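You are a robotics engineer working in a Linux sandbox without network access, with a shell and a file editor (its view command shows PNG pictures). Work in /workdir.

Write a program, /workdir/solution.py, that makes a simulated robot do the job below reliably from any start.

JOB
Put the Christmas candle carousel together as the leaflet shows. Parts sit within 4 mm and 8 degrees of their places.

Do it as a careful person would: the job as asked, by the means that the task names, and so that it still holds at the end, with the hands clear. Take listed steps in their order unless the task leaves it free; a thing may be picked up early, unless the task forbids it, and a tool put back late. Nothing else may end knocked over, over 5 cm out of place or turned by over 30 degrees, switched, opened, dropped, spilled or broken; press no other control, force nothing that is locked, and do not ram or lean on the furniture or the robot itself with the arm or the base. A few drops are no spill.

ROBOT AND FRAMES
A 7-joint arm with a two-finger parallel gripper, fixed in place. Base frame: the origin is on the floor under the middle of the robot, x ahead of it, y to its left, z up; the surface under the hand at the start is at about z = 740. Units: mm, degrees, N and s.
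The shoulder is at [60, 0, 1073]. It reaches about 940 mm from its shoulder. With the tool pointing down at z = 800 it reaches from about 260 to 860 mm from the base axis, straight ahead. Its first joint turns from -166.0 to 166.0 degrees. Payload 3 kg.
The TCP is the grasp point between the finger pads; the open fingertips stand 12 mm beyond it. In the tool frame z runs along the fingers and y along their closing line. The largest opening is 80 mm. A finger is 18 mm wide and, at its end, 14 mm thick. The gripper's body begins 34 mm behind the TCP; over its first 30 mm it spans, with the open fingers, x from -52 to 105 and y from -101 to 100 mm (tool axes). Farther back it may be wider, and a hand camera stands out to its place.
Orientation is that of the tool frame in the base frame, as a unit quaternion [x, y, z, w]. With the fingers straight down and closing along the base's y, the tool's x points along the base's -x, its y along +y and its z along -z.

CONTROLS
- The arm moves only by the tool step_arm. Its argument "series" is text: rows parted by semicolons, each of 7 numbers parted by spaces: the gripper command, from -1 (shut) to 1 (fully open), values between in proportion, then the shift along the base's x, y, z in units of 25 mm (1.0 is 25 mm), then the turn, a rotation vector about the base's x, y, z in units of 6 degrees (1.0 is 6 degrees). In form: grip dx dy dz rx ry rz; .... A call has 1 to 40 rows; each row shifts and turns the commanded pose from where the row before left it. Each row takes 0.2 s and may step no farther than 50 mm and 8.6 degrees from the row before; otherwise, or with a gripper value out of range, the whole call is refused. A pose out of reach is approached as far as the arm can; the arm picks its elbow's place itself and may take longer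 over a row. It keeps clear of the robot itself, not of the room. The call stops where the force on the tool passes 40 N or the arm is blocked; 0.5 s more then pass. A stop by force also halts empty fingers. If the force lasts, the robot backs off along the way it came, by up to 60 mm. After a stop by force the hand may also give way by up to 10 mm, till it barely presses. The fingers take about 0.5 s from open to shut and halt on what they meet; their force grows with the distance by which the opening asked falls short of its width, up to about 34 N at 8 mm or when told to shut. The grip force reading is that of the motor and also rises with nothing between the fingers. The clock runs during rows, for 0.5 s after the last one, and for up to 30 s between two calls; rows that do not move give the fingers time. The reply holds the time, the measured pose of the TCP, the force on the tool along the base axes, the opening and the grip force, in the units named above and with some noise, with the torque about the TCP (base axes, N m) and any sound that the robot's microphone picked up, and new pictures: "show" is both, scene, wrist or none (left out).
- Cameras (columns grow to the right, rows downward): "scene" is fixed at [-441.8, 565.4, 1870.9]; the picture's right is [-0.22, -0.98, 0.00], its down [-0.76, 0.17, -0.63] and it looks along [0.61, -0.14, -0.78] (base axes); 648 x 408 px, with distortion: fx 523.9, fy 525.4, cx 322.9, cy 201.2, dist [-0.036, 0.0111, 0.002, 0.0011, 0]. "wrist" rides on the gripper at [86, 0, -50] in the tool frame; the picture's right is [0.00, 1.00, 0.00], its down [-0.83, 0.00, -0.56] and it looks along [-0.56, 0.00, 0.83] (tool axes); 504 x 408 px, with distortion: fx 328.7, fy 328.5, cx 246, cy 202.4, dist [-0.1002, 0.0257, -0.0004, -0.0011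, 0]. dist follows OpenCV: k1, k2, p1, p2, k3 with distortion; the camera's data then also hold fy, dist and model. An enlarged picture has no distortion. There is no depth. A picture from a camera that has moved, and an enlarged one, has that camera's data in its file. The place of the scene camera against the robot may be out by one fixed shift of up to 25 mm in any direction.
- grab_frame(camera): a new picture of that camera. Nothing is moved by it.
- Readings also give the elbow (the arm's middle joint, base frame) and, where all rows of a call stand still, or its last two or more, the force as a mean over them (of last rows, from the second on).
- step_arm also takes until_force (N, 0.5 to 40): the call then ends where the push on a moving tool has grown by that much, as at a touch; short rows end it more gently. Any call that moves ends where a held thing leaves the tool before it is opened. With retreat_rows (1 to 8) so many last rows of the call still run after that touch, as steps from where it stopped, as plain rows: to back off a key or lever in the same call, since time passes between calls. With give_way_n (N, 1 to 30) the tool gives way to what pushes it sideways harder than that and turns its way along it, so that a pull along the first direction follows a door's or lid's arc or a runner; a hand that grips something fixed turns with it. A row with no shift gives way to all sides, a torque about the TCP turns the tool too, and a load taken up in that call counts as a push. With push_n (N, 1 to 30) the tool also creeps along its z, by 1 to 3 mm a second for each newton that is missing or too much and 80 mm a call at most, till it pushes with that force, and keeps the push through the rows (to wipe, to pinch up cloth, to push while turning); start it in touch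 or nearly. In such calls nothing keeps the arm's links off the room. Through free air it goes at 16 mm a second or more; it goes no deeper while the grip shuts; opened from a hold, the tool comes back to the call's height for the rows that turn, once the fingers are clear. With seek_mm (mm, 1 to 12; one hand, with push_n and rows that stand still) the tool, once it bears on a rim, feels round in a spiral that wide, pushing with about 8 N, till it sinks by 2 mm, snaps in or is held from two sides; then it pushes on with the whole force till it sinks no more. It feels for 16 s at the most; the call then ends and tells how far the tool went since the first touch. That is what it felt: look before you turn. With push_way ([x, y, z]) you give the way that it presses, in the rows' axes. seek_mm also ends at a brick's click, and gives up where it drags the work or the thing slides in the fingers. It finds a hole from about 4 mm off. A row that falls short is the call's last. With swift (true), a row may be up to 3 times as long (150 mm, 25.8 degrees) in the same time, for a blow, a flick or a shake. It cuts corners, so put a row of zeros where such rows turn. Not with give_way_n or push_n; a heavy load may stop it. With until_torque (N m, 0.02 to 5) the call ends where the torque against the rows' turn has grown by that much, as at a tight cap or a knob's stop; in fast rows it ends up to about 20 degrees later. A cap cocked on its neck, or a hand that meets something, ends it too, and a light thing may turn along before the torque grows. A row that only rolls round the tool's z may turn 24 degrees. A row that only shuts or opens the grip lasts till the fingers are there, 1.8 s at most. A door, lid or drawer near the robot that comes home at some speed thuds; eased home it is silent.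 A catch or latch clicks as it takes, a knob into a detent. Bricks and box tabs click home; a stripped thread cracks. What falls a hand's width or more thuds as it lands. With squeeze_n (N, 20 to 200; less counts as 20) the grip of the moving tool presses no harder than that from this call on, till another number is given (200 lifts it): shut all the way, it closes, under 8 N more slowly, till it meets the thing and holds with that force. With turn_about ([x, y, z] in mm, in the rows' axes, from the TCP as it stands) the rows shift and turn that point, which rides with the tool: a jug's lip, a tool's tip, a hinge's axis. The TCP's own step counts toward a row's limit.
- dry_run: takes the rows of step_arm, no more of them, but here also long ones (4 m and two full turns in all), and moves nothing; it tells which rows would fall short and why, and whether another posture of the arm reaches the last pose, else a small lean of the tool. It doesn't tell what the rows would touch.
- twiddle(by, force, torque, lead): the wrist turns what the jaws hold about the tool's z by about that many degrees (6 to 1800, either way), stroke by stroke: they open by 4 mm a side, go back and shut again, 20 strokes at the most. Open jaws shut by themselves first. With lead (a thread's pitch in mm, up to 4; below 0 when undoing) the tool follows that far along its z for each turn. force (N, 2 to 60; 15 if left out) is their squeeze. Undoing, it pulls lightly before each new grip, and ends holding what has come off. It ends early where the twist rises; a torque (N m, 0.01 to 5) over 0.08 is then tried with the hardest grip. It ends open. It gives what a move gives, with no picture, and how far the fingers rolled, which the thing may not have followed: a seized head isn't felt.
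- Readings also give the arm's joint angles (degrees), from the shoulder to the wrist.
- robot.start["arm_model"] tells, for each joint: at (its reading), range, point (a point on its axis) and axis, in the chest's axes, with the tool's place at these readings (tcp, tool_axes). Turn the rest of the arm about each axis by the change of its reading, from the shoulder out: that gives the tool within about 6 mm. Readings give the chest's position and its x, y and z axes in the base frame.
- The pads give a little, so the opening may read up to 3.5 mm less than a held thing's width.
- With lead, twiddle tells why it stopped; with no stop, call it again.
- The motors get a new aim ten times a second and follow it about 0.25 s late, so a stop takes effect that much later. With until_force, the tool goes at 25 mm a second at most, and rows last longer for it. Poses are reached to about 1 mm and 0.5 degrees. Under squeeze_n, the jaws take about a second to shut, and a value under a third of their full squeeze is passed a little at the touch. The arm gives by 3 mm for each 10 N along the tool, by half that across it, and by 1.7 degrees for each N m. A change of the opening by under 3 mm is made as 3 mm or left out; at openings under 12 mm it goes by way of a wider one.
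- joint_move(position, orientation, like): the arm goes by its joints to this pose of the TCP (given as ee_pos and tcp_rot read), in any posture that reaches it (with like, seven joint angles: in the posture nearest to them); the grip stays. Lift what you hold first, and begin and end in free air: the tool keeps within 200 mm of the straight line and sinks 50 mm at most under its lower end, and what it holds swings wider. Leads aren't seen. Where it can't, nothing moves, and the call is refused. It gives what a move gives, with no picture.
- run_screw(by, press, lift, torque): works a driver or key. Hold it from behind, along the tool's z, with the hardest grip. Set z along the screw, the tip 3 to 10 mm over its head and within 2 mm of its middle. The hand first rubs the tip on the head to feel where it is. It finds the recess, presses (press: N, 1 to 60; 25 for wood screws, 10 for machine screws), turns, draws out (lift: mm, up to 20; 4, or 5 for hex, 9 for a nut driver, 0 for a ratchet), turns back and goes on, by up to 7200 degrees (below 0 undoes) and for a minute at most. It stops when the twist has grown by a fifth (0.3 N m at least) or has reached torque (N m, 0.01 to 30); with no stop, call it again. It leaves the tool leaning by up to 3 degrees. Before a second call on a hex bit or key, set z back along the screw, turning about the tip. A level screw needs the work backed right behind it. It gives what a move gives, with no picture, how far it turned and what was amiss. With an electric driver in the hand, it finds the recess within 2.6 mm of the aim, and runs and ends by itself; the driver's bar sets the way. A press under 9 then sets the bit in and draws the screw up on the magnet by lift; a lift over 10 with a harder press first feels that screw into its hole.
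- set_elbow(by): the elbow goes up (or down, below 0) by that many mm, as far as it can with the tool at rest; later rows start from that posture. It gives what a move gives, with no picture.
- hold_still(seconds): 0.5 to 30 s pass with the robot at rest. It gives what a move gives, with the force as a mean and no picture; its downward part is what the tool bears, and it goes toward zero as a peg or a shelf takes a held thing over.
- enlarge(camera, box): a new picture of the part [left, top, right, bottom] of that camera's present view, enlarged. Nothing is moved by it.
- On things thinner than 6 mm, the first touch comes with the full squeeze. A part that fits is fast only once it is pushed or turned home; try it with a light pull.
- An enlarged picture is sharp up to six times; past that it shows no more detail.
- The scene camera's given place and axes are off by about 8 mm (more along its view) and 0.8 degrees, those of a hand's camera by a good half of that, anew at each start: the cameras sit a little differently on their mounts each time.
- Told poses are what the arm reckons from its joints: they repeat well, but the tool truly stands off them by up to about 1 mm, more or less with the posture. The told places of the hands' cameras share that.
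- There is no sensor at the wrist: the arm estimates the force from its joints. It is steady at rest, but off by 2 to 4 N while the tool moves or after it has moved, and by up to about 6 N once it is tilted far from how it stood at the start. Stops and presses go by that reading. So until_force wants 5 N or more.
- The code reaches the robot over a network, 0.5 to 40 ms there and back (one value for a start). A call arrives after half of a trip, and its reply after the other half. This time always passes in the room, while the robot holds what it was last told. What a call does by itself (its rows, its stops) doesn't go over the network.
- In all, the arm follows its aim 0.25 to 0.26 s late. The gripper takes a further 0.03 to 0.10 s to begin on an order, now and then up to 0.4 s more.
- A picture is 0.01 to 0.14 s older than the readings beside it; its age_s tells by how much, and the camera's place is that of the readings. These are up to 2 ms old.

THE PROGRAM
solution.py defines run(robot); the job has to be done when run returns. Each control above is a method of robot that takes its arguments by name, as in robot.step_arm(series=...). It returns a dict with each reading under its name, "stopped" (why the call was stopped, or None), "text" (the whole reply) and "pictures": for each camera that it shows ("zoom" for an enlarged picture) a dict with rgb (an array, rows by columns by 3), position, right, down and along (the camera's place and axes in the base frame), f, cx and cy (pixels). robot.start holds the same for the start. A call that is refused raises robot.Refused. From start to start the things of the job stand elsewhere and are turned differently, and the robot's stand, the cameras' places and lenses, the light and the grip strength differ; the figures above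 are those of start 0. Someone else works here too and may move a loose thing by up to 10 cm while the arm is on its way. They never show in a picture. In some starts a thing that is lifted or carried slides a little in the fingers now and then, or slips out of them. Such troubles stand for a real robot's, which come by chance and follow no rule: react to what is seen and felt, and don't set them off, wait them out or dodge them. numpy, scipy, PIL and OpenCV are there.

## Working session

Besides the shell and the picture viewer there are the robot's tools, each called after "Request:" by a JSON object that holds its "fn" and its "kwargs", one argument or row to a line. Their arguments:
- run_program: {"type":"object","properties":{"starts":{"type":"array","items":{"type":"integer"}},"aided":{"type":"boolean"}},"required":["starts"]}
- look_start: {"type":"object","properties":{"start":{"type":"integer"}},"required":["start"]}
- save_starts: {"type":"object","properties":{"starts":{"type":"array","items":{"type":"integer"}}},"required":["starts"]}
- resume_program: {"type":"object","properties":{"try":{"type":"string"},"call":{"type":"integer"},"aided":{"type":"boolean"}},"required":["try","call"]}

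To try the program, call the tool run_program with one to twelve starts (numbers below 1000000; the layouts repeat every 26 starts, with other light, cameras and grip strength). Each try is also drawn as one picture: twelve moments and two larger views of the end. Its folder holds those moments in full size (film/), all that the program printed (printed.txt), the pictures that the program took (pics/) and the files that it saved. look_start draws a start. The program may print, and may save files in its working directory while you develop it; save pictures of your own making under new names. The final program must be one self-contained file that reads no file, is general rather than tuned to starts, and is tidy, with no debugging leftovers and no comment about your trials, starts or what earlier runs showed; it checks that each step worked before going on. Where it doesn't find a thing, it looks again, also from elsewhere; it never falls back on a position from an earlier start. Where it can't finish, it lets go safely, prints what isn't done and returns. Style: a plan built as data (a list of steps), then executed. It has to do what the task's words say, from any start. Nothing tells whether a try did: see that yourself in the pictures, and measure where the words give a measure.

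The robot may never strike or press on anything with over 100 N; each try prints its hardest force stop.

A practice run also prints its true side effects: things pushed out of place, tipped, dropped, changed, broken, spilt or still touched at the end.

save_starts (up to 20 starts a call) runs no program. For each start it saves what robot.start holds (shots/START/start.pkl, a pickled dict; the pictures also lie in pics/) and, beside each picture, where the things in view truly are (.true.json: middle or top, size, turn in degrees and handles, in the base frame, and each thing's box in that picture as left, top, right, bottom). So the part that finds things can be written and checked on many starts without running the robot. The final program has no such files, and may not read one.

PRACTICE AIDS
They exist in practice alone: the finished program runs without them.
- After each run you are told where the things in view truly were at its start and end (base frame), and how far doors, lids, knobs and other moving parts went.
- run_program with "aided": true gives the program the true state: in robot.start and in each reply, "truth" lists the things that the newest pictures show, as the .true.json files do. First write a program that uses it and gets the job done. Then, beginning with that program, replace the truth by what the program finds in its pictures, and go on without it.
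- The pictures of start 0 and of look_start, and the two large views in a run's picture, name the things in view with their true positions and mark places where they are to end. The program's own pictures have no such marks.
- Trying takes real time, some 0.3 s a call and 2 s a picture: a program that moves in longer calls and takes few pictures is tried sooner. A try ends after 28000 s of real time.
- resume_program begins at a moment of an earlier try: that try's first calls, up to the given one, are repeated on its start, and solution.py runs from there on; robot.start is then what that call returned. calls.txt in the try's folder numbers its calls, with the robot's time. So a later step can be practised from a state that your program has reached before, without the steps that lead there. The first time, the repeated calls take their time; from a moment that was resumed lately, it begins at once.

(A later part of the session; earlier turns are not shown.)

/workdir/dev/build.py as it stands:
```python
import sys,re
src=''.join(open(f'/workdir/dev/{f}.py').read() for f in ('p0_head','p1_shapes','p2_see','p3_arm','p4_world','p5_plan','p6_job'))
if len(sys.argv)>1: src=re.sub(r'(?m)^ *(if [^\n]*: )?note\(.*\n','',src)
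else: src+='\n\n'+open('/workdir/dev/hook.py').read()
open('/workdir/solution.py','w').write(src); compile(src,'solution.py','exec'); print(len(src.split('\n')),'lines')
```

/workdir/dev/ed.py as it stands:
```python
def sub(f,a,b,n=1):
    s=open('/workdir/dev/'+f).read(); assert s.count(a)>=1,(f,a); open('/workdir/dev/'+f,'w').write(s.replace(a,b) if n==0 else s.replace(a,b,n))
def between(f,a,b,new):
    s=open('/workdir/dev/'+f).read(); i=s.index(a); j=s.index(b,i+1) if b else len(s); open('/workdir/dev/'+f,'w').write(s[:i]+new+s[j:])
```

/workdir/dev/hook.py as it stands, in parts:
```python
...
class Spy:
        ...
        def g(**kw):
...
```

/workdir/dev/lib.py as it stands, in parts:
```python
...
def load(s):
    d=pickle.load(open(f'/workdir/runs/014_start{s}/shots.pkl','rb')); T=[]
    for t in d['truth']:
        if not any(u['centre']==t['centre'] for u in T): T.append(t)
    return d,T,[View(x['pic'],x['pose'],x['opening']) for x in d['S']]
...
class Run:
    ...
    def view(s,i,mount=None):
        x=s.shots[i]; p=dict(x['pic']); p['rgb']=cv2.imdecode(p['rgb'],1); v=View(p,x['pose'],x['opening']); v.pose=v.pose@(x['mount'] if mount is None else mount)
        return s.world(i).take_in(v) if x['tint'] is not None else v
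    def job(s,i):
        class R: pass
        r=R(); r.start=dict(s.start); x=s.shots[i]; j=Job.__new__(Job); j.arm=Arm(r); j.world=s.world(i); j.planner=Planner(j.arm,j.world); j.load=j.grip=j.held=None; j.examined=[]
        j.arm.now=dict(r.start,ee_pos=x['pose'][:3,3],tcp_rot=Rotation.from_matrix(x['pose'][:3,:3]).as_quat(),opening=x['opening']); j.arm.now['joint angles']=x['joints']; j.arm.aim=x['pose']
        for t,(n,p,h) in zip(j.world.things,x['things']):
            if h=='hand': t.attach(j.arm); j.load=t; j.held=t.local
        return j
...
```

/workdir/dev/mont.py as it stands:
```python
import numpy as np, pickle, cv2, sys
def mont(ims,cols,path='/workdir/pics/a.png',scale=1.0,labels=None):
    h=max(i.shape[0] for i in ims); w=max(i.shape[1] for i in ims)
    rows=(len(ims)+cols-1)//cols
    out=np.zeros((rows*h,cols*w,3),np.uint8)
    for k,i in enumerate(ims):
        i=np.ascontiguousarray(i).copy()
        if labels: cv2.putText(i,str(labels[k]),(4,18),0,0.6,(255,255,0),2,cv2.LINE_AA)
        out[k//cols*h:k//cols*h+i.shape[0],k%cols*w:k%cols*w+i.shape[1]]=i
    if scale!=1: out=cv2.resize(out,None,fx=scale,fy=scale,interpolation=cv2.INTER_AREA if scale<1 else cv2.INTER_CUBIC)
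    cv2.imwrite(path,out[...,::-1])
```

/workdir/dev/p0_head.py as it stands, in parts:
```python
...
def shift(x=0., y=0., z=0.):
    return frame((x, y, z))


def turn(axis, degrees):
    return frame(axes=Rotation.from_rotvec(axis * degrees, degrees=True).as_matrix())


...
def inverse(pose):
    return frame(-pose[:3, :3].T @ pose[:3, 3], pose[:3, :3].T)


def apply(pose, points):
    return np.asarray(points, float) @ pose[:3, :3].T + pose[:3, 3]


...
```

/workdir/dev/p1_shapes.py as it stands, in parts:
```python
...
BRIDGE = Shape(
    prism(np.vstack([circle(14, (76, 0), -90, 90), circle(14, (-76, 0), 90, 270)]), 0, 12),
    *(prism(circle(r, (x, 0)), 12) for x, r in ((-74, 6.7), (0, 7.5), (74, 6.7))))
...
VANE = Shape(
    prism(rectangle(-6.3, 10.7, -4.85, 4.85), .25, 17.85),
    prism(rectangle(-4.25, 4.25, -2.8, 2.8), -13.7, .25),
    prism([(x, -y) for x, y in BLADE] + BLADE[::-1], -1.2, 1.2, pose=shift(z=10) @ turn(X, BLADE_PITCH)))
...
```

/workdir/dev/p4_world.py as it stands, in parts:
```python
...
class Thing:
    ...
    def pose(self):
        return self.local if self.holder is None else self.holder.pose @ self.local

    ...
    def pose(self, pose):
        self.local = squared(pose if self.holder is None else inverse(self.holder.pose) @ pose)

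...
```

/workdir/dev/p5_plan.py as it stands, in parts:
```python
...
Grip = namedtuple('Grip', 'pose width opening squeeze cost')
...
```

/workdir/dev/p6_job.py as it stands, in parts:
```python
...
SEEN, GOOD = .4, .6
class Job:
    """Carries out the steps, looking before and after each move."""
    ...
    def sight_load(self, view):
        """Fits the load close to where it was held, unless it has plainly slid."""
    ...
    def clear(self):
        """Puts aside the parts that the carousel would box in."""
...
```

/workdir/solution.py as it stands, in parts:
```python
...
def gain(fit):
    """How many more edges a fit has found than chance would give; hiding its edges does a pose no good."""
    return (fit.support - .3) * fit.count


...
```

View /workdir/pics/a.png

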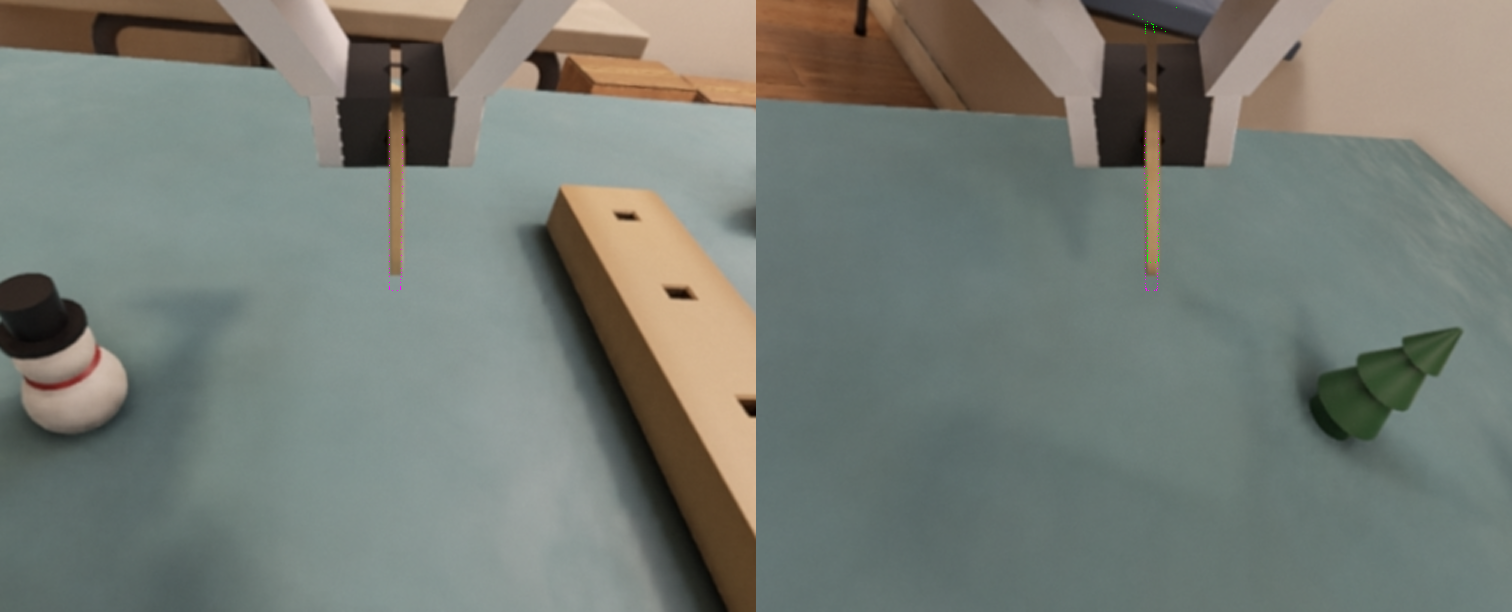

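```bash
cd /workdir/dev; cat > hold2.py <<'E'
"""in-hand statistics: python3 hold2.py PART"""
from lib import *
import glob,random
part=int(sys.argv[1]); random.seed(part); out=[]
_m=Job.match; got=[]
def match(self,*a): f=_m(self,*a); got.append(f); return f
Job.match=match
for name in sorted(glob.glob('/workdir/runs/02[89]*')+glob.glob('/workdir/runs/03[14]*'))[part::2]:
    r=Run(name.split('/')[-1]); prev=None
    for i,x in enumerate(r.shots):
        h=[(n,inverse(x['pose'])@p) for n,p,k in x['things'] if k=='hand']
        if not h or x['opening']<1.5: continue
        n,loc=h[0]; o=x['opening']; key=n+(('9' if 8<o<11 else '32' if o>25 else 'x') if n=='vane' else '')
        if random.random()>{'vane9':.15,'vane32':.1,'vanex':.7,'candle':.15}.get(key,.1): continue
        v=r.view(i); j=r.job(i); t=j.load; down=j.arm.pose[:3,:3].T@-Z
        pts=t.shape.cloud if t.shape is not VANE else np.array([(0,0,-13.7),(0,0,0)])
        def err(p):
            l=inverse(j.arm.pose)@p
            return np.linalg.norm(apply(l,pts)-apply(loc,pts),axis=1).max() if t.shape in(VANE,BRIDGE) else np.linalg.norm(l[:3,3]-loc[:3,3])
        for test,P in (('same',shift(*np.random.normal(0,.5,3)*(1,0,1))),random.choice([('slide',shift(*-down*random.uniform(4,7 if key=='vane9' else 14))),('pivot',turn(Y,random.choice((1,-1))*random.uniform(8,22)))])):
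            t.local=j.held=P@loc; j.grip=Grip(inverse(t.local),0,0,0,0); got.clear(); j.sight_load(v); s,k=got
            out.append((name[-3:],i,key,test,k.support,k.count,err(k.pose),s.support,s.count,err(s.pose)))
    pickle.dump(out,open(f'hold2_{part}.pkl','wb'))
E
(timeout 1500 python3 hold2.py 0 > sv0.txt 2>&1 & timeout 1500 python3 hold2.py 1 > sv1.txt 2>&1; wait); cat sv0.txt sv1.txt; ls -la hold2_*.pkl
```

```text
-rw-r--r-- 1 agent agent 43246 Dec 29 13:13 hold2_0.pkl
-rw-r--r-- 1 agent agent 46435 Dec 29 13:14 hold2_1.pkl
```

```bash
cd /workdir/dev; cat > hold3.py <<'E'
import pickle,numpy as np
D=pickle.load(open('hold2_0.pkl','rb'))+pickle.load(open('hold2_1.pkl','rb'))
key=np.array([d[2] for d in D]); test=np.array([d[3] for d in D]); ks,kc,ke,ss,sc,se=np.array([d[4:] for d in D],float).T
print(len(D),{k:int((key==k).sum()//2) for k in set(key)})
gk,gs=(ks-.3)*kc,(ss-.3)*sc
def ev(name,acc):
    acc=acc&(ss>.4); e=np.where(acc,se,ke); same=test=='same'
    print(f'{name:28s} false>3: {(acc&same&(e>3)).sum()} >6: {(acc&same&(e>6)).sum()} | moved wrong>2.5: {((e>2.5)&~same).sum()} of {(~same).sum()} >6: {((e>6)&~same).sum()} made worse: {(acc&~same&(se>ke+3)).sum()}',
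          [f'{k}:{((e>2.5)&~same&(key==k)).sum()}' for k in ('vane9','vanex','candle','post')])
ev('gain',gs>gk+.05*kc)
for m in (3,5,8): ev(f'gain+{m}',gs>gk+.05*kc+m)
for m in (0,.02,.05): ev(f'support+{m}',ss>ks+m); ev(f'both+{m}',(ss>ks+m)&(gs>gk)); ev(f'both+{m} g.05',(ss>ks+m)&(gs>gk+.05*kc))
acc=(gs>gk)&(ss>.4)&(test=='same')&(se>3)
for i in np.flatnonzero(acc): print(D[i][:3],np.round(D[i][4:],2))
E
python3 hold3.py
```

```text
896 {np.str_('candle'): 56, np.str_('vane32'): 55, np.str_('hub'): 10, np.str_('vanex'): 96, np.str_('tree'): 28, np.str_('bridge'): 16, np.str_('post'): 30, np.str_('vane9'): 138, np.str_('snowman'): 11, np.str_('turntable'): 8}
gain                         false>3: 0 >6: 0 | moved wrong>2.5: 68 of 448 >6: 24 made worse: 8 ['vane9:14', 'vanex:20', 'candle:19', 'post:7']
gain+3                       false>3: 0 >6: 0 | moved wrong>2.5: 69 of 448 >6: 23 made worse: 7 ['vane9:14', 'vanex:20', 'candle:19', 'post:8']
gain+5                       false>3: 0 >6: 0 | moved wrong>2.5: 77 of 448 >6: 29 made worse: 6 ['vane9:16', 'vanex:22', 'candle:23', 'post:8']
gain+8                       false>3: 0 >6: 0 | moved wrong>2.5: 85 of 448 >6: 33 made worse: 6 ['vane9:18', 'vanex:25', 'candle:25', 'post:9']
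support+0                    false>3: 0 >6: 0 | moved wrong>2.5: 67 of 448 >6: 24 made worse: 9 ['vane9:13', 'vanex:20', 'candle:19', 'post:7']
both+0                       false>3: 0 >6: 0 | moved wrong>2.5: 67 of 448 >6: 24 made worse: 9 ['vane9:13', 'vanex:20', 'candle:19', 'post:7']
both+0 g.05                  false>3: 0 >6: 0 | moved wrong>2.5: 68 of 448 >6: 24 made worse: 8 ['vane9:14', 'vanex:20', 'candle:19', 'post:7']
support+0.02                 false>3: 0 >6: 0 | moved wrong>2.5: 69 of 448 >6: 25 made worse: 8 ['vane9:14', 'vanex:20', 'candle:20', 'post:7']
both+0.02                    false>3: 0 >6: 0 | moved wrong>2.5: 69 of 448 >6: 25 made worse: 8 ['vane9:14', 'vanex:20', 'candle:20', 'post:7']
both+0.02 g.05               false>3: 0 >6: 0 | moved wrong>2.5: 69 of 448 >6: 25 made worse: 8 ['vane9:14', 'vanex:20', 'candle:20', 'post:7']
support+0.05                 false>3: 0 >6: 0 | moved wrong>2.5: 71 of 448 >6: 27 made worse: 6 ['vane9:14', 'vanex:20', 'candle:21', 'post:8']
both+0.05                    false>3: 0 >6: 0 | moved wrong>2.5: 71 of 448 >6: 27 made worse: 6 ['vane9:14', 'vanex:20', 'candle:21', 'post:8']
both+0.05 g.05               false>3: 0 >6: 0 | moved wrong>2.5: 71 of 448 >6: 27 made worse: 6 ['vane9:14', 'vanex:20', 'candle:21', 'post:8']
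```

```bash
cd /workdir/dev && ls; grep -n "def sight_load" -A48 p6_job.py
```

```text
ba.py
build.py
c_fit.py
c_test.py
cal1.pkl
cal2.py
cal3.py
cal4.py
col.py
d1.txt
d2.txt
dry.py
e1.py
e_tmp.py
ed.py
f_test.py
fin.py
fin2.py
fin3.py
g0.py
h_fat.txt
h_new.txt
h_old.txt
hd.py
hold.py
hold2.py
hold2_0.pkl
hold2_1.pkl
hold3.py
hook.py
ins.py
k_test.py
lay.py
lg
lib.py
m_base.py
m_hand.py
m_parts.py
mont.py
mounts.pkl
old1
old2
old3
old4
old5
old6
old7
old8
old9
p0_head.py
p1_shapes.py
p2_see.py
p3_arm.py
p4_world.py
p5_plan.py
p6_job.py
p_test.py
pin.py
pl.py
pm.py
r143.py
r143b.py
r_fit.py
reg.py
rep.py
rest.py
s_t.py
slips.py
sol_020.py
sol_030.py
st.py
sup.py
sv.py
sv0.txt
sv1.txt
sv2.py
t.py
t1.py
t2.py
t3.py
t4.py
t5.py
t6.py
t7.py
t8.py
t9.py
tr
v_fit.py
v_fit2.py
v_items.pkl
v_t3.py
v_test.py
var.py
w0.pkl
w10.pkl
w12.pkl
w143.pkl
w17.pkl
w22.pkl
w24.pkl
w3.pkl
w5.pkl
x0.py
210:    def sight_load(self, view):
211-        """Fits the load close to where it was held, unless it has plainly slid."""
212-        load, tool = self.load, self.arm.pose
213-        down = tool[:3, :3].T @ -Z
214-        slides = [shift(*slide * down) for slide in range(5, 31, 5)]
215-        slides = [EYE] + [slide for slide in slides if self.pinched(slide @ load.local)]
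216-        starts = slides + [inverse(load.local @ self.grip.pose)]
217-        starts += [slide @ turn(Y, angle) for slide in slides[:4] for angle in (12, -12, 24, -24)]
218-        starts += [turn(X, roll) @ turn(Y, angle) for roll in (14, -14, 28, -28) for angle in (0, 10, -10)]
219-        slid = self.match(load, [view], [1.5, 1, 3, 3, 4, 3], starts, tool, len(slides) + 1)
220-        load.local = self.held
221-        kept = self.match(load, [view], [.6, .5, 1.5, 1.5, 1, 2], [EYE], tool)
222-        note('  sight', load.kind.name, kept.pose, kept.support, kept.count)
223-        if slid.support > SEEN and gain(slid) > gain(kept) + .05 * kept.count:
224-            load.pose = slid.pose
225-            note('  slid', inverse(self.held) @ load.local, slid.support, slid.count)
226-            self.held = load.local
227-        elif kept.support > SEEN:
228-            load.pose = kept.pose
229-
230-    def sight_holder(self, holder, view):
231-        """Fits the thing that is to take a part, unless too little of it shows; tells whether it is still there."""
232-        if len(view.outline(holder.shape, holder.pose, self.world.cover(holder))[0]) < 80:
233-            return True
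234-        self.world.spin(holder, [view])
235-        return self.sight(holder, [view], PLAY[holder.shape], [EYE], holder.pose) > SEEN
236-
237-    def sight_fitted(self, thing, views):
238-        spread = [1.5, 1.5, 1, 2, 2, 5 * (thing.kind.fold != ROUND)]
239-        starts = [shift(z=height) for height in (0, 4, 8)]
240-        return self.sight(thing, views, spread, starts, frame(thing.pose[:3, 3])) > SEEN
241-
242-    # ---- handling
243-
244-    def take(self, move):
245-        """Picks a part up; declines if it is found too far from where the move was planned for."""
246-        arm, thing, grip = self.arm, move.thing, move.grip
247-        planned = thing.pose @ move.spin
248-        arm.grip(grip.opening)
249-        self.travel(above(planned @ grip.pose, HOVER))
250-        view = self.look()
251-        self.sight_loose(thing, view)
252-        self.check_room(view)
253-        thing.pose = like(thing.kind, thing.pose, planned)
254-        turned = rotation_between(planned, thing.pose)
255-        if distance(planned, thing.pose) > 6 or abs(turned[2]) > 10 or np.hypot(*turned[:2]) > 6:
256-            return False
257-        tool = turn(Z, turned[2]) @ planned @ grip.pose
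258-        tool[:2, 3] = (thing.pose @ grip.pose)[:2, 3]
```

```bash
cd /workdir/dev && python3 - <<'E'
from ed import *
sub('p6_job.py',"if slid.support > SEEN and gain(slid) > gain(kept) + .05 * kept.count:","if slid.support > max(SEEN, kept.support + .03) and gain(slid) > gain(kept) + .05 * kept.count:")
E
python3 build.py && timeout 500 python3 r143.py | tail -12; python3 build.py final; cd ..; wc solution.py; awk 'length>120' solution.py; grep -n "note(\|hook\|truth\|open(\|import" solution.py
```

```text
1975 lines
(740.7 36.0 754.9|122.6 -1.0 -28.7) 0.7103979897421443 (2.0 0.0 26.6|180.0 -24.0 180.0)
717 None local (2.0 0.0 26.6|180.0 -24.0 180.0) world (713.1 17.9 817.0|122.6 0.1 -27.9) ['  sight vane (712.5 18.0 817.3|122.8 -0.3 -27.6) 0.28 47']
724 True local (1.5 -0.0 25.7|179.9 -23.9 -179.8) world (433.5 398.2 958.0|74.9 24.1 2.0) ['  sight vane (433.5 398.2 958.0|74.9 24.1 2.0) 0.69 45', '  sight hub (430.8 385.0 884.8|73.5 -1.2 -2.4) 0.63 983']
727 True local (1.6 -0.2 24.0|179.7 -20.4 -179.3) world (433.2 395.4 939.3|76.8 32.0 1.8) ['  sight vane (433.3 395.0 936.3|76.6 28.3 1.4) 0.45 40', '  slid (-1.1 0.4 2.8|0.1 3.6 0.6) 0.68 47', '  sight hub (429.3 381.7 884.7|74.5 -2.3 -2.1) 0.66 1041']
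731 False local (1.3 -0.2 21.5|180.0 -8.1 -178.9) world (429.9 388.7 940.8|77.9 42.9 3.0) ['  sight vane (430.3 389.8 935.4|77.6 30.8 2.1) 0.39 41', '  slid (-4.2 0.2 3.2|-0.3 12.2 0.4) 0.56 49', '  sight hub (428.5 381.4 884.7|73.9 -3.4 -1.8) 0.23 961']
748 True local (1.3 -0.1 21.4|179.9 -8.0 -178.9) world (427.2 385.2 966.7|76.9 44.9 0.9) ['  sight vane (427.2 385.2 966.7|76.9 44.9 0.9) 0.66 49', '  sight hub (430.6 384.5 884.8|73.5 -1.1 -2.0) 0.67 670']
764 True local (1.3 -0.1 21.4|179.7 -8.2 -178.9) world (427.0 384.7 966.2|77.5 44.6 2.6) ['  sight vane (427.0 384.7 966.2|77.5 44.6 2.6) 0.63 49', '  sight hub (430.8 384.4 884.8|73.5 -1.1 -2.0) 0.66 697']
1892 lines
 1891 11749 96084 solution.py
10:from collections import namedtuple
11:from itertools import product
13:import cv2
14:import numpy as np
15:from scipy.spatial import cKDTree
16:from scipy.spatial.transform import Rotation
```

```bash
cd /workdir && sed -n 1,420p solution.py
```

```text
"""Puts the Christmas candle carousel together in the order of its leaflet.

PLAN lists the steps. The wrist camera finds the parts by fitting their shapes to its pictures (World). For each
step the Planner picks a grip and a goal that leave room for the hand; a part that can't go straight to its seat is
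first turned over or put aside. The Job makes these moves, checks each by sight and touch, and searches the table
again when a part has slipped or has been moved.

Lengths are in mm and angles in degrees; a pose is a 4 x 4 matrix in the robot's base frame.
"""
from collections import namedtuple
from itertools import product

import cv2
import numpy as np
from scipy.spatial import cKDTree
from scipy.spatial.transform import Rotation

TABLE = 740.0
X, Y, Z = np.eye(3)
EYE = np.eye(4)


class Trouble(Exception):
    """A move or a check did not turn out as planned; `place` is where to look for the reason."""

    def __init__(self, text, place=None):
        super().__init__(text)
        self.place = place


class DeadEnd(Trouble):
    """No move is left with the things where they are thought to be."""


# ---------------------------------------------------------------- poses

def unit(v):
    return v / np.maximum(np.linalg.norm(v, axis=-1, keepdims=True), 1e-9)


def frame(position=(0, 0, 0), axes=np.eye(3)):
    pose = np.eye(4)
    pose[:3, :3], pose[:3, 3] = axes, position
    return pose


def shift(x=0., y=0., z=0.):
    return frame((x, y, z))


def turn(axis, degrees):
    return frame(axes=Rotation.from_rotvec(axis * degrees, degrees=True).as_matrix())


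def twist(v):
    """The pose for a shift v[:3] and a rotation vector v[3:6]."""
    return frame(v[:3], Rotation.from_rotvec(v[3:6], degrees=True).as_matrix())


def squared(pose):
    """The pose with the rounding errors of its axes taken out."""
    return frame(pose[:3, 3], Rotation.from_matrix(pose[:3, :3]).as_matrix())


def inverse(pose):
    return frame(-pose[:3, :3].T @ pose[:3, 3], pose[:3, :3].T)


def apply(pose, points):
    return np.asarray(points, float) @ pose[:3, :3].T + pose[:3, 3]


def rotation_between(a, b):
    return Rotation.from_matrix(b[:3, :3] @ a[:3, :3].T).as_rotvec(degrees=True)


def angle_between(a, b):
    return np.linalg.norm(rotation_between(a, b))


def distance(a, b):
    return np.linalg.norm(a[:3, 3] - b[:3, 3])


def bearing(v):
    return np.degrees(np.arctan2(v[1], v[0]))


def lean(pose):
    """The angle between a pose's z axis and the vertical."""
    return np.degrees(np.arccos(np.clip(pose[2, 2], -1, 1)))


def on_table(x, y, yaw=0.):
    return shift(x, y, TABLE) @ turn(Z, yaw)


# ---------------------------------------------------------------- the steps of the leaflet

def around(radius, height, *angles):
    return [turn(Z, angle) @ shift(radius, 0, height) for angle in angles]


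# The base stays where it stands. `seats` are in the holder's frame; a part goes into its seat by `depth` and is let
# go `short` of that.
Step = namedtuple('Step', 'part holder seats depth short', defaults=(.5,))
PLAN = [
    Step('turntable', 'base', [shift(z=24)], 33),
    Step('snowman', 'turntable', around(34, 8, 300), 10),
    Step('tree', 'turntable', around(34, 8, 60, 180), 10),
    Step('candle', 'base', around(78, 23.5, 90, 270), 15),
    Step('post', 'base', around(74, 21, 0, 180), 15),
    Step('bridge', 'base', [shift(z=110.5)], 60),
    Step('hub', 'base', [shift(z=144.8)], 27),
    Step('vane', 'hub', around(21.3, 17.8, *range(0, 360, 60)), 14, 8)]
# A fitted vane hangs by the play of its slot.
DROOP = turn(Y, 2.6)


# ---------------------------------------------------------------- shapes

def circle(radius, centre=(0, 0), start=0, end=360):
    count = int(np.clip(9 * np.sqrt(radius), 16, 96) * (end - start) / 360)
    angles = np.radians(np.linspace(start, end, count, endpoint=end - start < 360))
    return radius * np.c_[np.cos(angles), np.sin(angles)] + centre


def rectangle(x0, x1, y0, y1):
    return np.array([(x0, y0), (x1, y0), (x1, y1), (x0, y1)], float)


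class Solid:
    """A stack of convex rings: sampled edges for fitting and convex pieces for covering."""

    def __init__(self, rings, pose=EYE):
        self.rings, self.pose = rings, pose
        rings = apply(pose, rings)
        up, count = pose[:3, 2], rings.shape[1]
        along, rise = np.roll(rings, -1, 1) - rings, np.diff(rings, axis=0)
        sides = unit(np.cross(along[:-1], rise))
        faces = np.concatenate([np.tile(-up, (1, count, 1)), sides, np.tile(up, (1, count, 1))])
        if len(rings) == 1:
            faces[0] = up
        start, run, one, other = (np.vstack([a.reshape(-1, 3), b.reshape(-1, 3)]) for a, b in (
            (rings, rings[:-1]), (along, rise),
            (faces[:-1], sides), (faces[1:], np.roll(sides, 1, 1))))
        bend = (one * other).sum(1)
        crease = (bend < .8) | (bend > .99999) & (np.arange(len(bend)) < rings.size // 3)
        convex = (np.cross(other, one) * run).sum(1) > 0
        pieces = np.ceil(np.linalg.norm(run, axis=1) / 1.5).astype(int)
        edge = np.repeat(np.arange(len(run)), pieces)
        share = (np.arange(len(edge)) - (np.cumsum(pieces) - pieces)[edge] + .5) / pieces[edge]
        self.edges = np.c_[start[edge] + run[edge] * share[:, None], unit(run)[edge], one[edge], other[edge],
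                           crease[edge], convex[edge], (np.linalg.norm(run, axis=1) / np.maximum(pieces, 1))[edge]]
        self.pieces = []
        for low, high, side in zip(rings, rings[1:], sides):
            if (high[0] - low[0]) @ up > .3:
                planes = np.r_[np.c_[side, (side * low).sum(1)], [[*up, high[0] @ up], [*-up, -low[0] @ up]]]
                self.pieces.append((np.vstack([low, high]), planes))
        rim = self.edges[np.isclose(self.edges[:, :3] @ up, rings[-1, 0] @ up), :3]
        middle = rim.mean(0)
        steps = np.linspace(0, 1, int(np.linalg.norm(rim - middle, axis=1).max() / 4) + 2)
        self.lid = (middle + steps[:, None, None] * (rim - middle)).reshape(-1, 3)


def lathe(profile, x=0., y=0.):
    outline = circle(max(r for r, _ in profile))
    outline /= np.hypot(*outline[0])
    return Solid([np.c_[outline * r, np.full(len(outline), z)] for r, z in profile], shift(x, y))


def prism(outline, *levels, pose=EYE):
    """An outline drawn up between two levels; with one level, a mark such as a hole's rim."""
    return Solid([np.c_[outline, np.full(len(outline), z)] for z in levels], pose)


class Shape:
    """Several solids that move as one."""

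    def __init__(self, *solids):
        self.solids = solids
        self.edges = np.vstack([solid.edges for solid in solids])
        self.pieces = [piece for solid in solids for piece in solid.pieces]
        self.corners = np.vstack([corners for corners, _ in self.pieces])
        self.breaks = np.cumsum([len(corners) for corners, _ in self.pieces])[:-1]
        self.centres = np.array([corners.mean(0) for corners, _ in self.pieces])
        self.radii = np.array([np.linalg.norm(c - c.mean(0), axis=1).max() for c, _ in self.pieces])
        self.size = np.ptp(self.corners, axis=0).max()
        self.middle = (self.corners.min(0) + self.corners.max(0)) / 2
        skin = np.vstack([self.corners, self.edges[:, :3]] + [solid.lid for solid in solids])
        cells = np.floor(skin / max(3, self.size / 50)).astype(int)
        self.cloud = skin[np.unique(cells, axis=0, return_index=True)[1]]

    def contour(self, eye, spacing):
        """Points and directions of the outline and the creases that face the eye."""
        edges = self.edges
        sight = eye - edges[:, :3]
        one, other = (sight * edges[:, 6:9]).sum(1) > 0, (sight * edges[:, 9:12]).sum(1) > 0
        edges = edges[(one ^ other) & (edges[:, 13] > 0) | one & other & (edges[:, 12] > 0)]
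        edges = edges[np.unique(np.cumsum(edges[:, 14]) // spacing, return_index=True)[1]]
        return edges[:, :3], edges[:, 3:6]

    def hides(self, points, eye):
        """Which of the points lie behind this shape, seen from the eye."""
        hidden = np.zeros(len(points), bool)
        centres = self.centres - eye
        near = (centres ** 2).sum(1) - (unit(points - eye) @ centres.T) ** 2 < self.radii ** 2
        for i in np.flatnonzero(near.any(0)):
            planes = self.pieces[i][1]
            slope = (points[near[:, i]] - eye) @ planes[:, :3].T
            cut = (planes[:, 3] - .15 - planes[:, :3] @ eye) / np.where(slope == 0, 1e-9, slope)
            hidden[near[:, i]] |= np.where(slope < 0, cut, 0).max(1) < np.where(slope < 0, 1, cut).min(1, initial=1)
        return hidden

    def encloses(self, points, depth):
        """Which of the points lie that deep inside this shape."""
        return np.any([(points @ planes[:, :3].T < planes[:, 3] - depth).all(1) for _, planes in self.pieces], 0)

    def paint(self, size, project):
        """The silhouette as a mask; `project` takes the shape's points to pixels."""
        mask = np.zeros(size, np.uint8)
        pixels = np.clip(project(self.corners) * 8, -3e4, 3e4).round().astype(np.int32)
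        for piece in np.split(pixels, self.breaks):
            cv2.fillConvexPoly(mask, cv2.convexHull(piece), 1, shift=3)
        return mask


def ball(radius, height, start, end):
    angles = np.radians(np.linspace(start, end, 5))
    return list(zip(radius * np.cos(angles), height + radius * np.sin(angles)))


BLADE = [(11, 5.3), (68.9, 18.9), (75, 17.85), (79.5, 14.2), (82, 8.6)]
BLADE_PITCH = 28.

FITTINGS = Shape(
    lathe([(10.2, 20), (10.2, 22), (2.5, 22), (2.5, 55.5), (1.5, 56.5)]),
    *(lathe([(4.2, 20), (4.2, 35), (3, 36.2)], x=x) for x in (-74, 74)),
    *(lathe([(16, 20), (16, 22.3), (10.5, 23), (10.5, 38)], y=y) for y in (-78, 78)),
    *(prism(circle(8.6, (0, y)), 38) for y in (-78, 78)))
BASE = Shape(lathe([(104.6, 0), (104.6, 12), (99.8, 14), (98.8, 14), (98.8, 20)]), *FITTINGS.solids)
TURNTABLE = Shape(
    lathe([(50, 0), (50, 1.2), (50, 6.5), (50, 8), (8, 8), (8, 40), (4, 43), (4, 145.8), (2.8, 147)]),
    *(lathe([(3, 8), (3, 17), (2, 18)], *apply(turn(Z, a), (34, 0, 0))[:2]) for a in (60, 180, 300)))
TREE = Shape(lathe([(10, 0), (10, 10), (14.5, 10), (7.5, 27), (12, 27), (4.4, 43), (8, 43), (1, 58)]))
SNOWMAN = Shape(lathe([*ball(13.2, 10, -49, 45), (9.5, 21), *ball(9.7, 27.3, -18, 45),
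                       (10.5, 35), (10.5, 37), (6.4, 37), (7, 49)]))
CANDLE = Shape(lathe([(7, 0), (7, 60), (1.3, 68)]))
POST = Shape(lathe([(11, 0), (11, 8), (11, 13), (11, 20), (7.3, 24), (9.3, 35.5), (8.9, 52), (7.05, 71),
                    (9.5, 76), (9.5, 90.5), (4, 90.5), (4, 102.8), (2.8, 104)]))
BRIDGE = Shape(
    prism(np.vstack([circle(14, (76, 0), -90, 90), circle(14, (-76, 0), 90, 270)]), 0, 12),
    *(prism(circle(r, (x, 0)), 12) for x, r in ((-74, 6.7), (0, 7.5), (74, 6.7))))
HUB = Shape(
    lathe([(29, 0), (29, 18), (8, 18), (8, 30), (9.5, 34), (8.2, 39.5), (2, 44.5)]),
    *(prism(rectangle(15.25, 26.75, -4.25, 4.25), 18, pose=turn(Z, a)) for a in range(0, 360, 60)))
VANE = Shape(
    prism(rectangle(-6.3, 10.7, -4.85, 4.85), .25, 17.85),
    prism(rectangle(-4.25, 4.25, -2.8, 2.8), -13.7, .25),
    prism([(x, -y) for x, y in BLADE] + BLADE[::-1], -1.2, 1.2, pose=shift(z=10) @ turn(X, BLADE_PITCH)))
VANE_RACK = Shape(
    prism(np.vstack([circle(4, (151 * x, 21 * y), 90 * k, 90 * k + 90)
                     for k, (x, y) in enumerate([(1, 1), (-1, 1), (-1, -1), (1, -1)])]), 0, 22),
    *(prism(rectangle(-3, 3, -4.5, 4.5) + (52 * k - 130, 0), 22) for k in range(6)))
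POST_RACK = Shape(prism(rectangle(-115, 115, -30, 30), 0, 18))
LEAFLET = Shape(prism(rectangle(-210, 210, 0, 297), -2, 0, pose=shift(z=5) @ turn(X, 60)),
                prism(rectangle(-210, 210, 2, 160), 0, 2))
# The pad is drawn a little too thick, so that its own edges are not taken for those of its load.
FINGER = Shape(prism(rectangle(-9, 9, -1, 14), -7, 12.5),
               Solid([np.c_[rectangle(-11, 11, 10, 27), np.full(4, -34)],
                      np.c_[rectangle(-9, 9, 2, 16), np.full(4, -7)]]))


# ---------------------------------------------------------------- pictures

def sample(image, pixels):
    return cv2.remap(image, np.float32(pixels), None, cv2.INTER_LINEAR, borderMode=cv2.BORDER_CONSTANT)


def grow(mask, by):
    return cv2.dilate(mask, cv2.getStructuringElement(cv2.MORPH_ELLIPSE, (2 * by + 1,) * 2))


def shrink(mask, by):
    return 1 - grow(1 - mask, by)


def table_tint(views):
    """The table's hue and brightness: the coolest of the colours that fill much of the pictures."""
    hues = np.vstack([view.hues()[::6, ::6].reshape(-1, 3) for view in views])
    hues = hues[(hues[:, 1] < .13) & (hues[:, 2] > 3.6)]
    tint = np.median(hues[hues[:, 0] < np.percentile(hues[:, 0], 15)], 0)
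    for _ in range(3):
        tint = np.median(hues[np.abs(hues - tint)[:, :2].max(1) < .07], 0)
    return tint


class View:
    """A picture without distortion, with its camera's told and true pose; `near` holds the fingers and their load."""

    def __init__(self, picture, tool, opening):
        axes = Rotation.from_matrix(np.c_[picture['right'], picture['down'], picture['along']]).as_matrix()
        self.told = self.pose = frame(picture['position'], axes)
        self.tool = tool
        self.near = [(FINGER, tool @ turn(Z, side) @ shift(y=opening / 2)) for side in (0, 180)]
        self.focal, self.centre = picture['f'], np.array([picture['cx'], picture['cy']])
        lens = np.array([[self.focal, 0, picture['cx']], [0, self.focal, picture['cy']], [0, 0, 1]])
        true_lens = lens.copy()
        true_lens[1, 1] = picture.get('fy', self.focal)
        self.rgb = cv2.undistort(np.ascontiguousarray(picture['rgb']), true_lens,
                                 np.asarray(picture.get('dist', np.zeros(5)), float), None, lens)
        self.size = self.rgb.shape[:2]
        self.soft = cv2.GaussianBlur(20 * np.sqrt(self.rgb + np.float32(8)), (0, 0), .9)
        across, down = (cv2.Sobel(self.soft, -1, *way, scale=.125) for way in ((1, 0), (0, 1)))
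        grain = np.dstack([(across ** 2 - down ** 2).sum(2), 2 * (across * down).sum(2)])
        self.grain = cv2.GaussianBlur(grain / ((across ** 2 + down ** 2).sum(2, keepdims=True) + 25), (0, 0), 1.2)
        self.colours, self.clear, self.over_table = {}, None, None

    def mounted(self, mount):
        """Takes the camera to sit that far off its told pose."""
        self.pose = self.told @ mount
        return self

    def hues(self):
        """Red and blue against green, and the brightness, all as logarithms."""
        red, green, blue = cv2.split(np.log(cv2.GaussianBlur(np.float32(self.rgb), (0, 0), .8) + 6))
        return np.dstack([red - green, blue - green, green])

    def sort_colours(self, tint):
        red, blue, light = cv2.split(self.hues() - np.float32(tint))
        wood = (red > .13) & (red < .85) & (blue < -.12)
        self.colours = {'table': (np.abs(red) < .1) & (np.abs(blue) < .1),
                        'green': (red < -.08) & (blue < -.15),
                        'red': (red > .8) | (red > .45) & (blue > -.12),
                        'pale': wood & (red - light / 4 < .7),
                        'dark': wood & (red - light / 4 > .55),
                        'grey': (red > .1) & (red < .45) & (blue > -.13),
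                        'brown': (red > .45) & (red < .8),
                        'warm': red > .25}
        self.clear = grow(sum(self.mask(*body) for body in self.near), 5) == 0

    @property
    def eye(self):
        return self.pose[:3, 3]

    def pixels(self, points):
        """Projects points that are given in the camera's frame."""
        return points[..., :2] / np.maximum(points[..., 2:], 1) * self.focal + self.centre

    def project(self, points):
        return self.pixels(apply(inverse(self.pose), points))

    def ground(self):
        """Where the ray of each pixel meets the level of the table."""
        pixels = np.dstack(np.meshgrid(*map(np.arange, self.size[::-1])))
        rays = np.dstack([(pixels - self.centre) / self.focal, np.ones(self.size)]) @ self.pose[:3, :3].T
        return (self.eye + rays * (TABLE - self.eye[2]) / np.minimum(rays[..., 2:], -1e-3))[..., :2]

    def holds(self, pixels, margin=3):
        return ((pixels > margin) & (pixels < np.array(self.size[::-1]) - 1 - margin)).all(-1)

    def mask(self, shape, pose):
        return shape.paint(self.size, lambda points: self.project(apply(pose, points)))

    def shows_table(self, shape, pose):
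        """Whether the bare table is seen where the shape should hide it."""
        mask = self.mask(shape, pose) & self.clear
        bare = mask & self.colours['table']
        return mask.sum() > 50 and (bare.sum() > .4 * mask.sum() or shrink(bare, 3).any())

    def outline(self, shape, pose, cover):
        """Points and directions, in the shape's frame, of its edges that nothing covers."""
        eye = apply(inverse(pose), self.eye)
        points, runs = shape.contour(eye, 3 * np.linalg.norm(eye - shape.middle) / self.focal)
        seen = self.holds(self.project(apply(pose, points)))
        points, runs = points[seen], runs[seen]
        seen = ~shape.hides(points, eye)
        for other, where in [*cover, *self.near]:
            seen &= ~other.hides(apply(inverse(where) @ pose, points), apply(inverse(where), self.eye))
        return points[seen], runs[seen]

    def edges_near(self, pixels, normals, reach):
        """Offsets along the normals to the likeliest edges, and the strengths of those."""
        steps = np.arange(-reach - 1.5, reach + 1.6, .5)
        line = pixels[:, None] + steps[:, None] * normals[:, None]
        aside = normals[:, None, ::-1] * (-1.5, 1.5)
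        profile = sum(cv2.remap(self.soft, np.float32(line + k * aside), None, cv2.INTER_CUBIC,
                                borderMode=cv2.BORDER_REPLICATE) for k in (-1, 0, 1)) / 3
        slope = np.linalg.norm(profile[:, 2:] - profile[:, :-2], axis=2)
        before, here, after, steps = slope[:, :-2], slope[:, 1:-1], slope[:, 2:], steps[2:-2]
        merit = ((here >= before) & (here > after)) * here / (here + 2 * reach + 4) * np.exp(-(steps / reach) ** 2)
        best = np.arange(len(pixels)), merit.argmax(1)
        bend = np.minimum(before[best] - 2 * here[best] + after[best], -1e-6)
        found = merit[best] > 0
        return found * (steps[best[1]] + .25 * (before[best] - after[best]) / bend), found * here[best]


Fit = namedtuple('Fit', 'pose support count mount moved')


def gain(fit):
    """How many more edges a fit has found than chance would give; hiding its edges does a pose no good."""
    return (fit.support - .3) * fit.count


def normals_of(view, placed, points, runs):
    pixels = view.pixels(apply(placed, points))
    return pixels, unit(view.pixels(apply(placed, points + .1 * runs)) - pixels)[:, ::-1] * (-1, 1)


def glance(shape, pose, views):
    """A quick measure of how well the pictures' grain follows the shape's edges."""
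    marks = [np.zeros(10)]
    for view in views:
        placed = inverse(view.pose) @ pose
        eye = inverse(placed)[:3, 3]
        pixels, normals = normals_of(view, placed, *shape.contour(eye, 3 * np.linalg.norm(eye) / view.focal))
        seen = view.holds(pixels)
        if seen.any():
            (a, b), (x, y) = sample(view.grain, pixels[None, seen])[0].T, normals[seen].T
```

```bash
cd /workdir && cp solution.py dev/sol_035.py && mkdir -p dev/old10 && cp dev/p?_*.py dev/old10/ && python3 -c "import solution; print('ok')" && python3 - <<'E'
import ast,re
src=open('/workdir/solution.py').read()
t=ast.parse(src)
names=set()
for n in ast.walk(t):
    if isinstance(n,(ast.FunctionDef,ast.ClassDef)): names.add(n.name)
for n in t.body:
    if isinstance(n,ast.Assign):
        for tg in n.targets:
            for m in ast.walk(tg):
                if isinstance(m,ast.Name): names.add(m.id)
print([n for n in names if len(re.findall(r'\b'+n+r'\b',src))<2])
E
rm -rf __pycache__
```

```text
ok
[]
```

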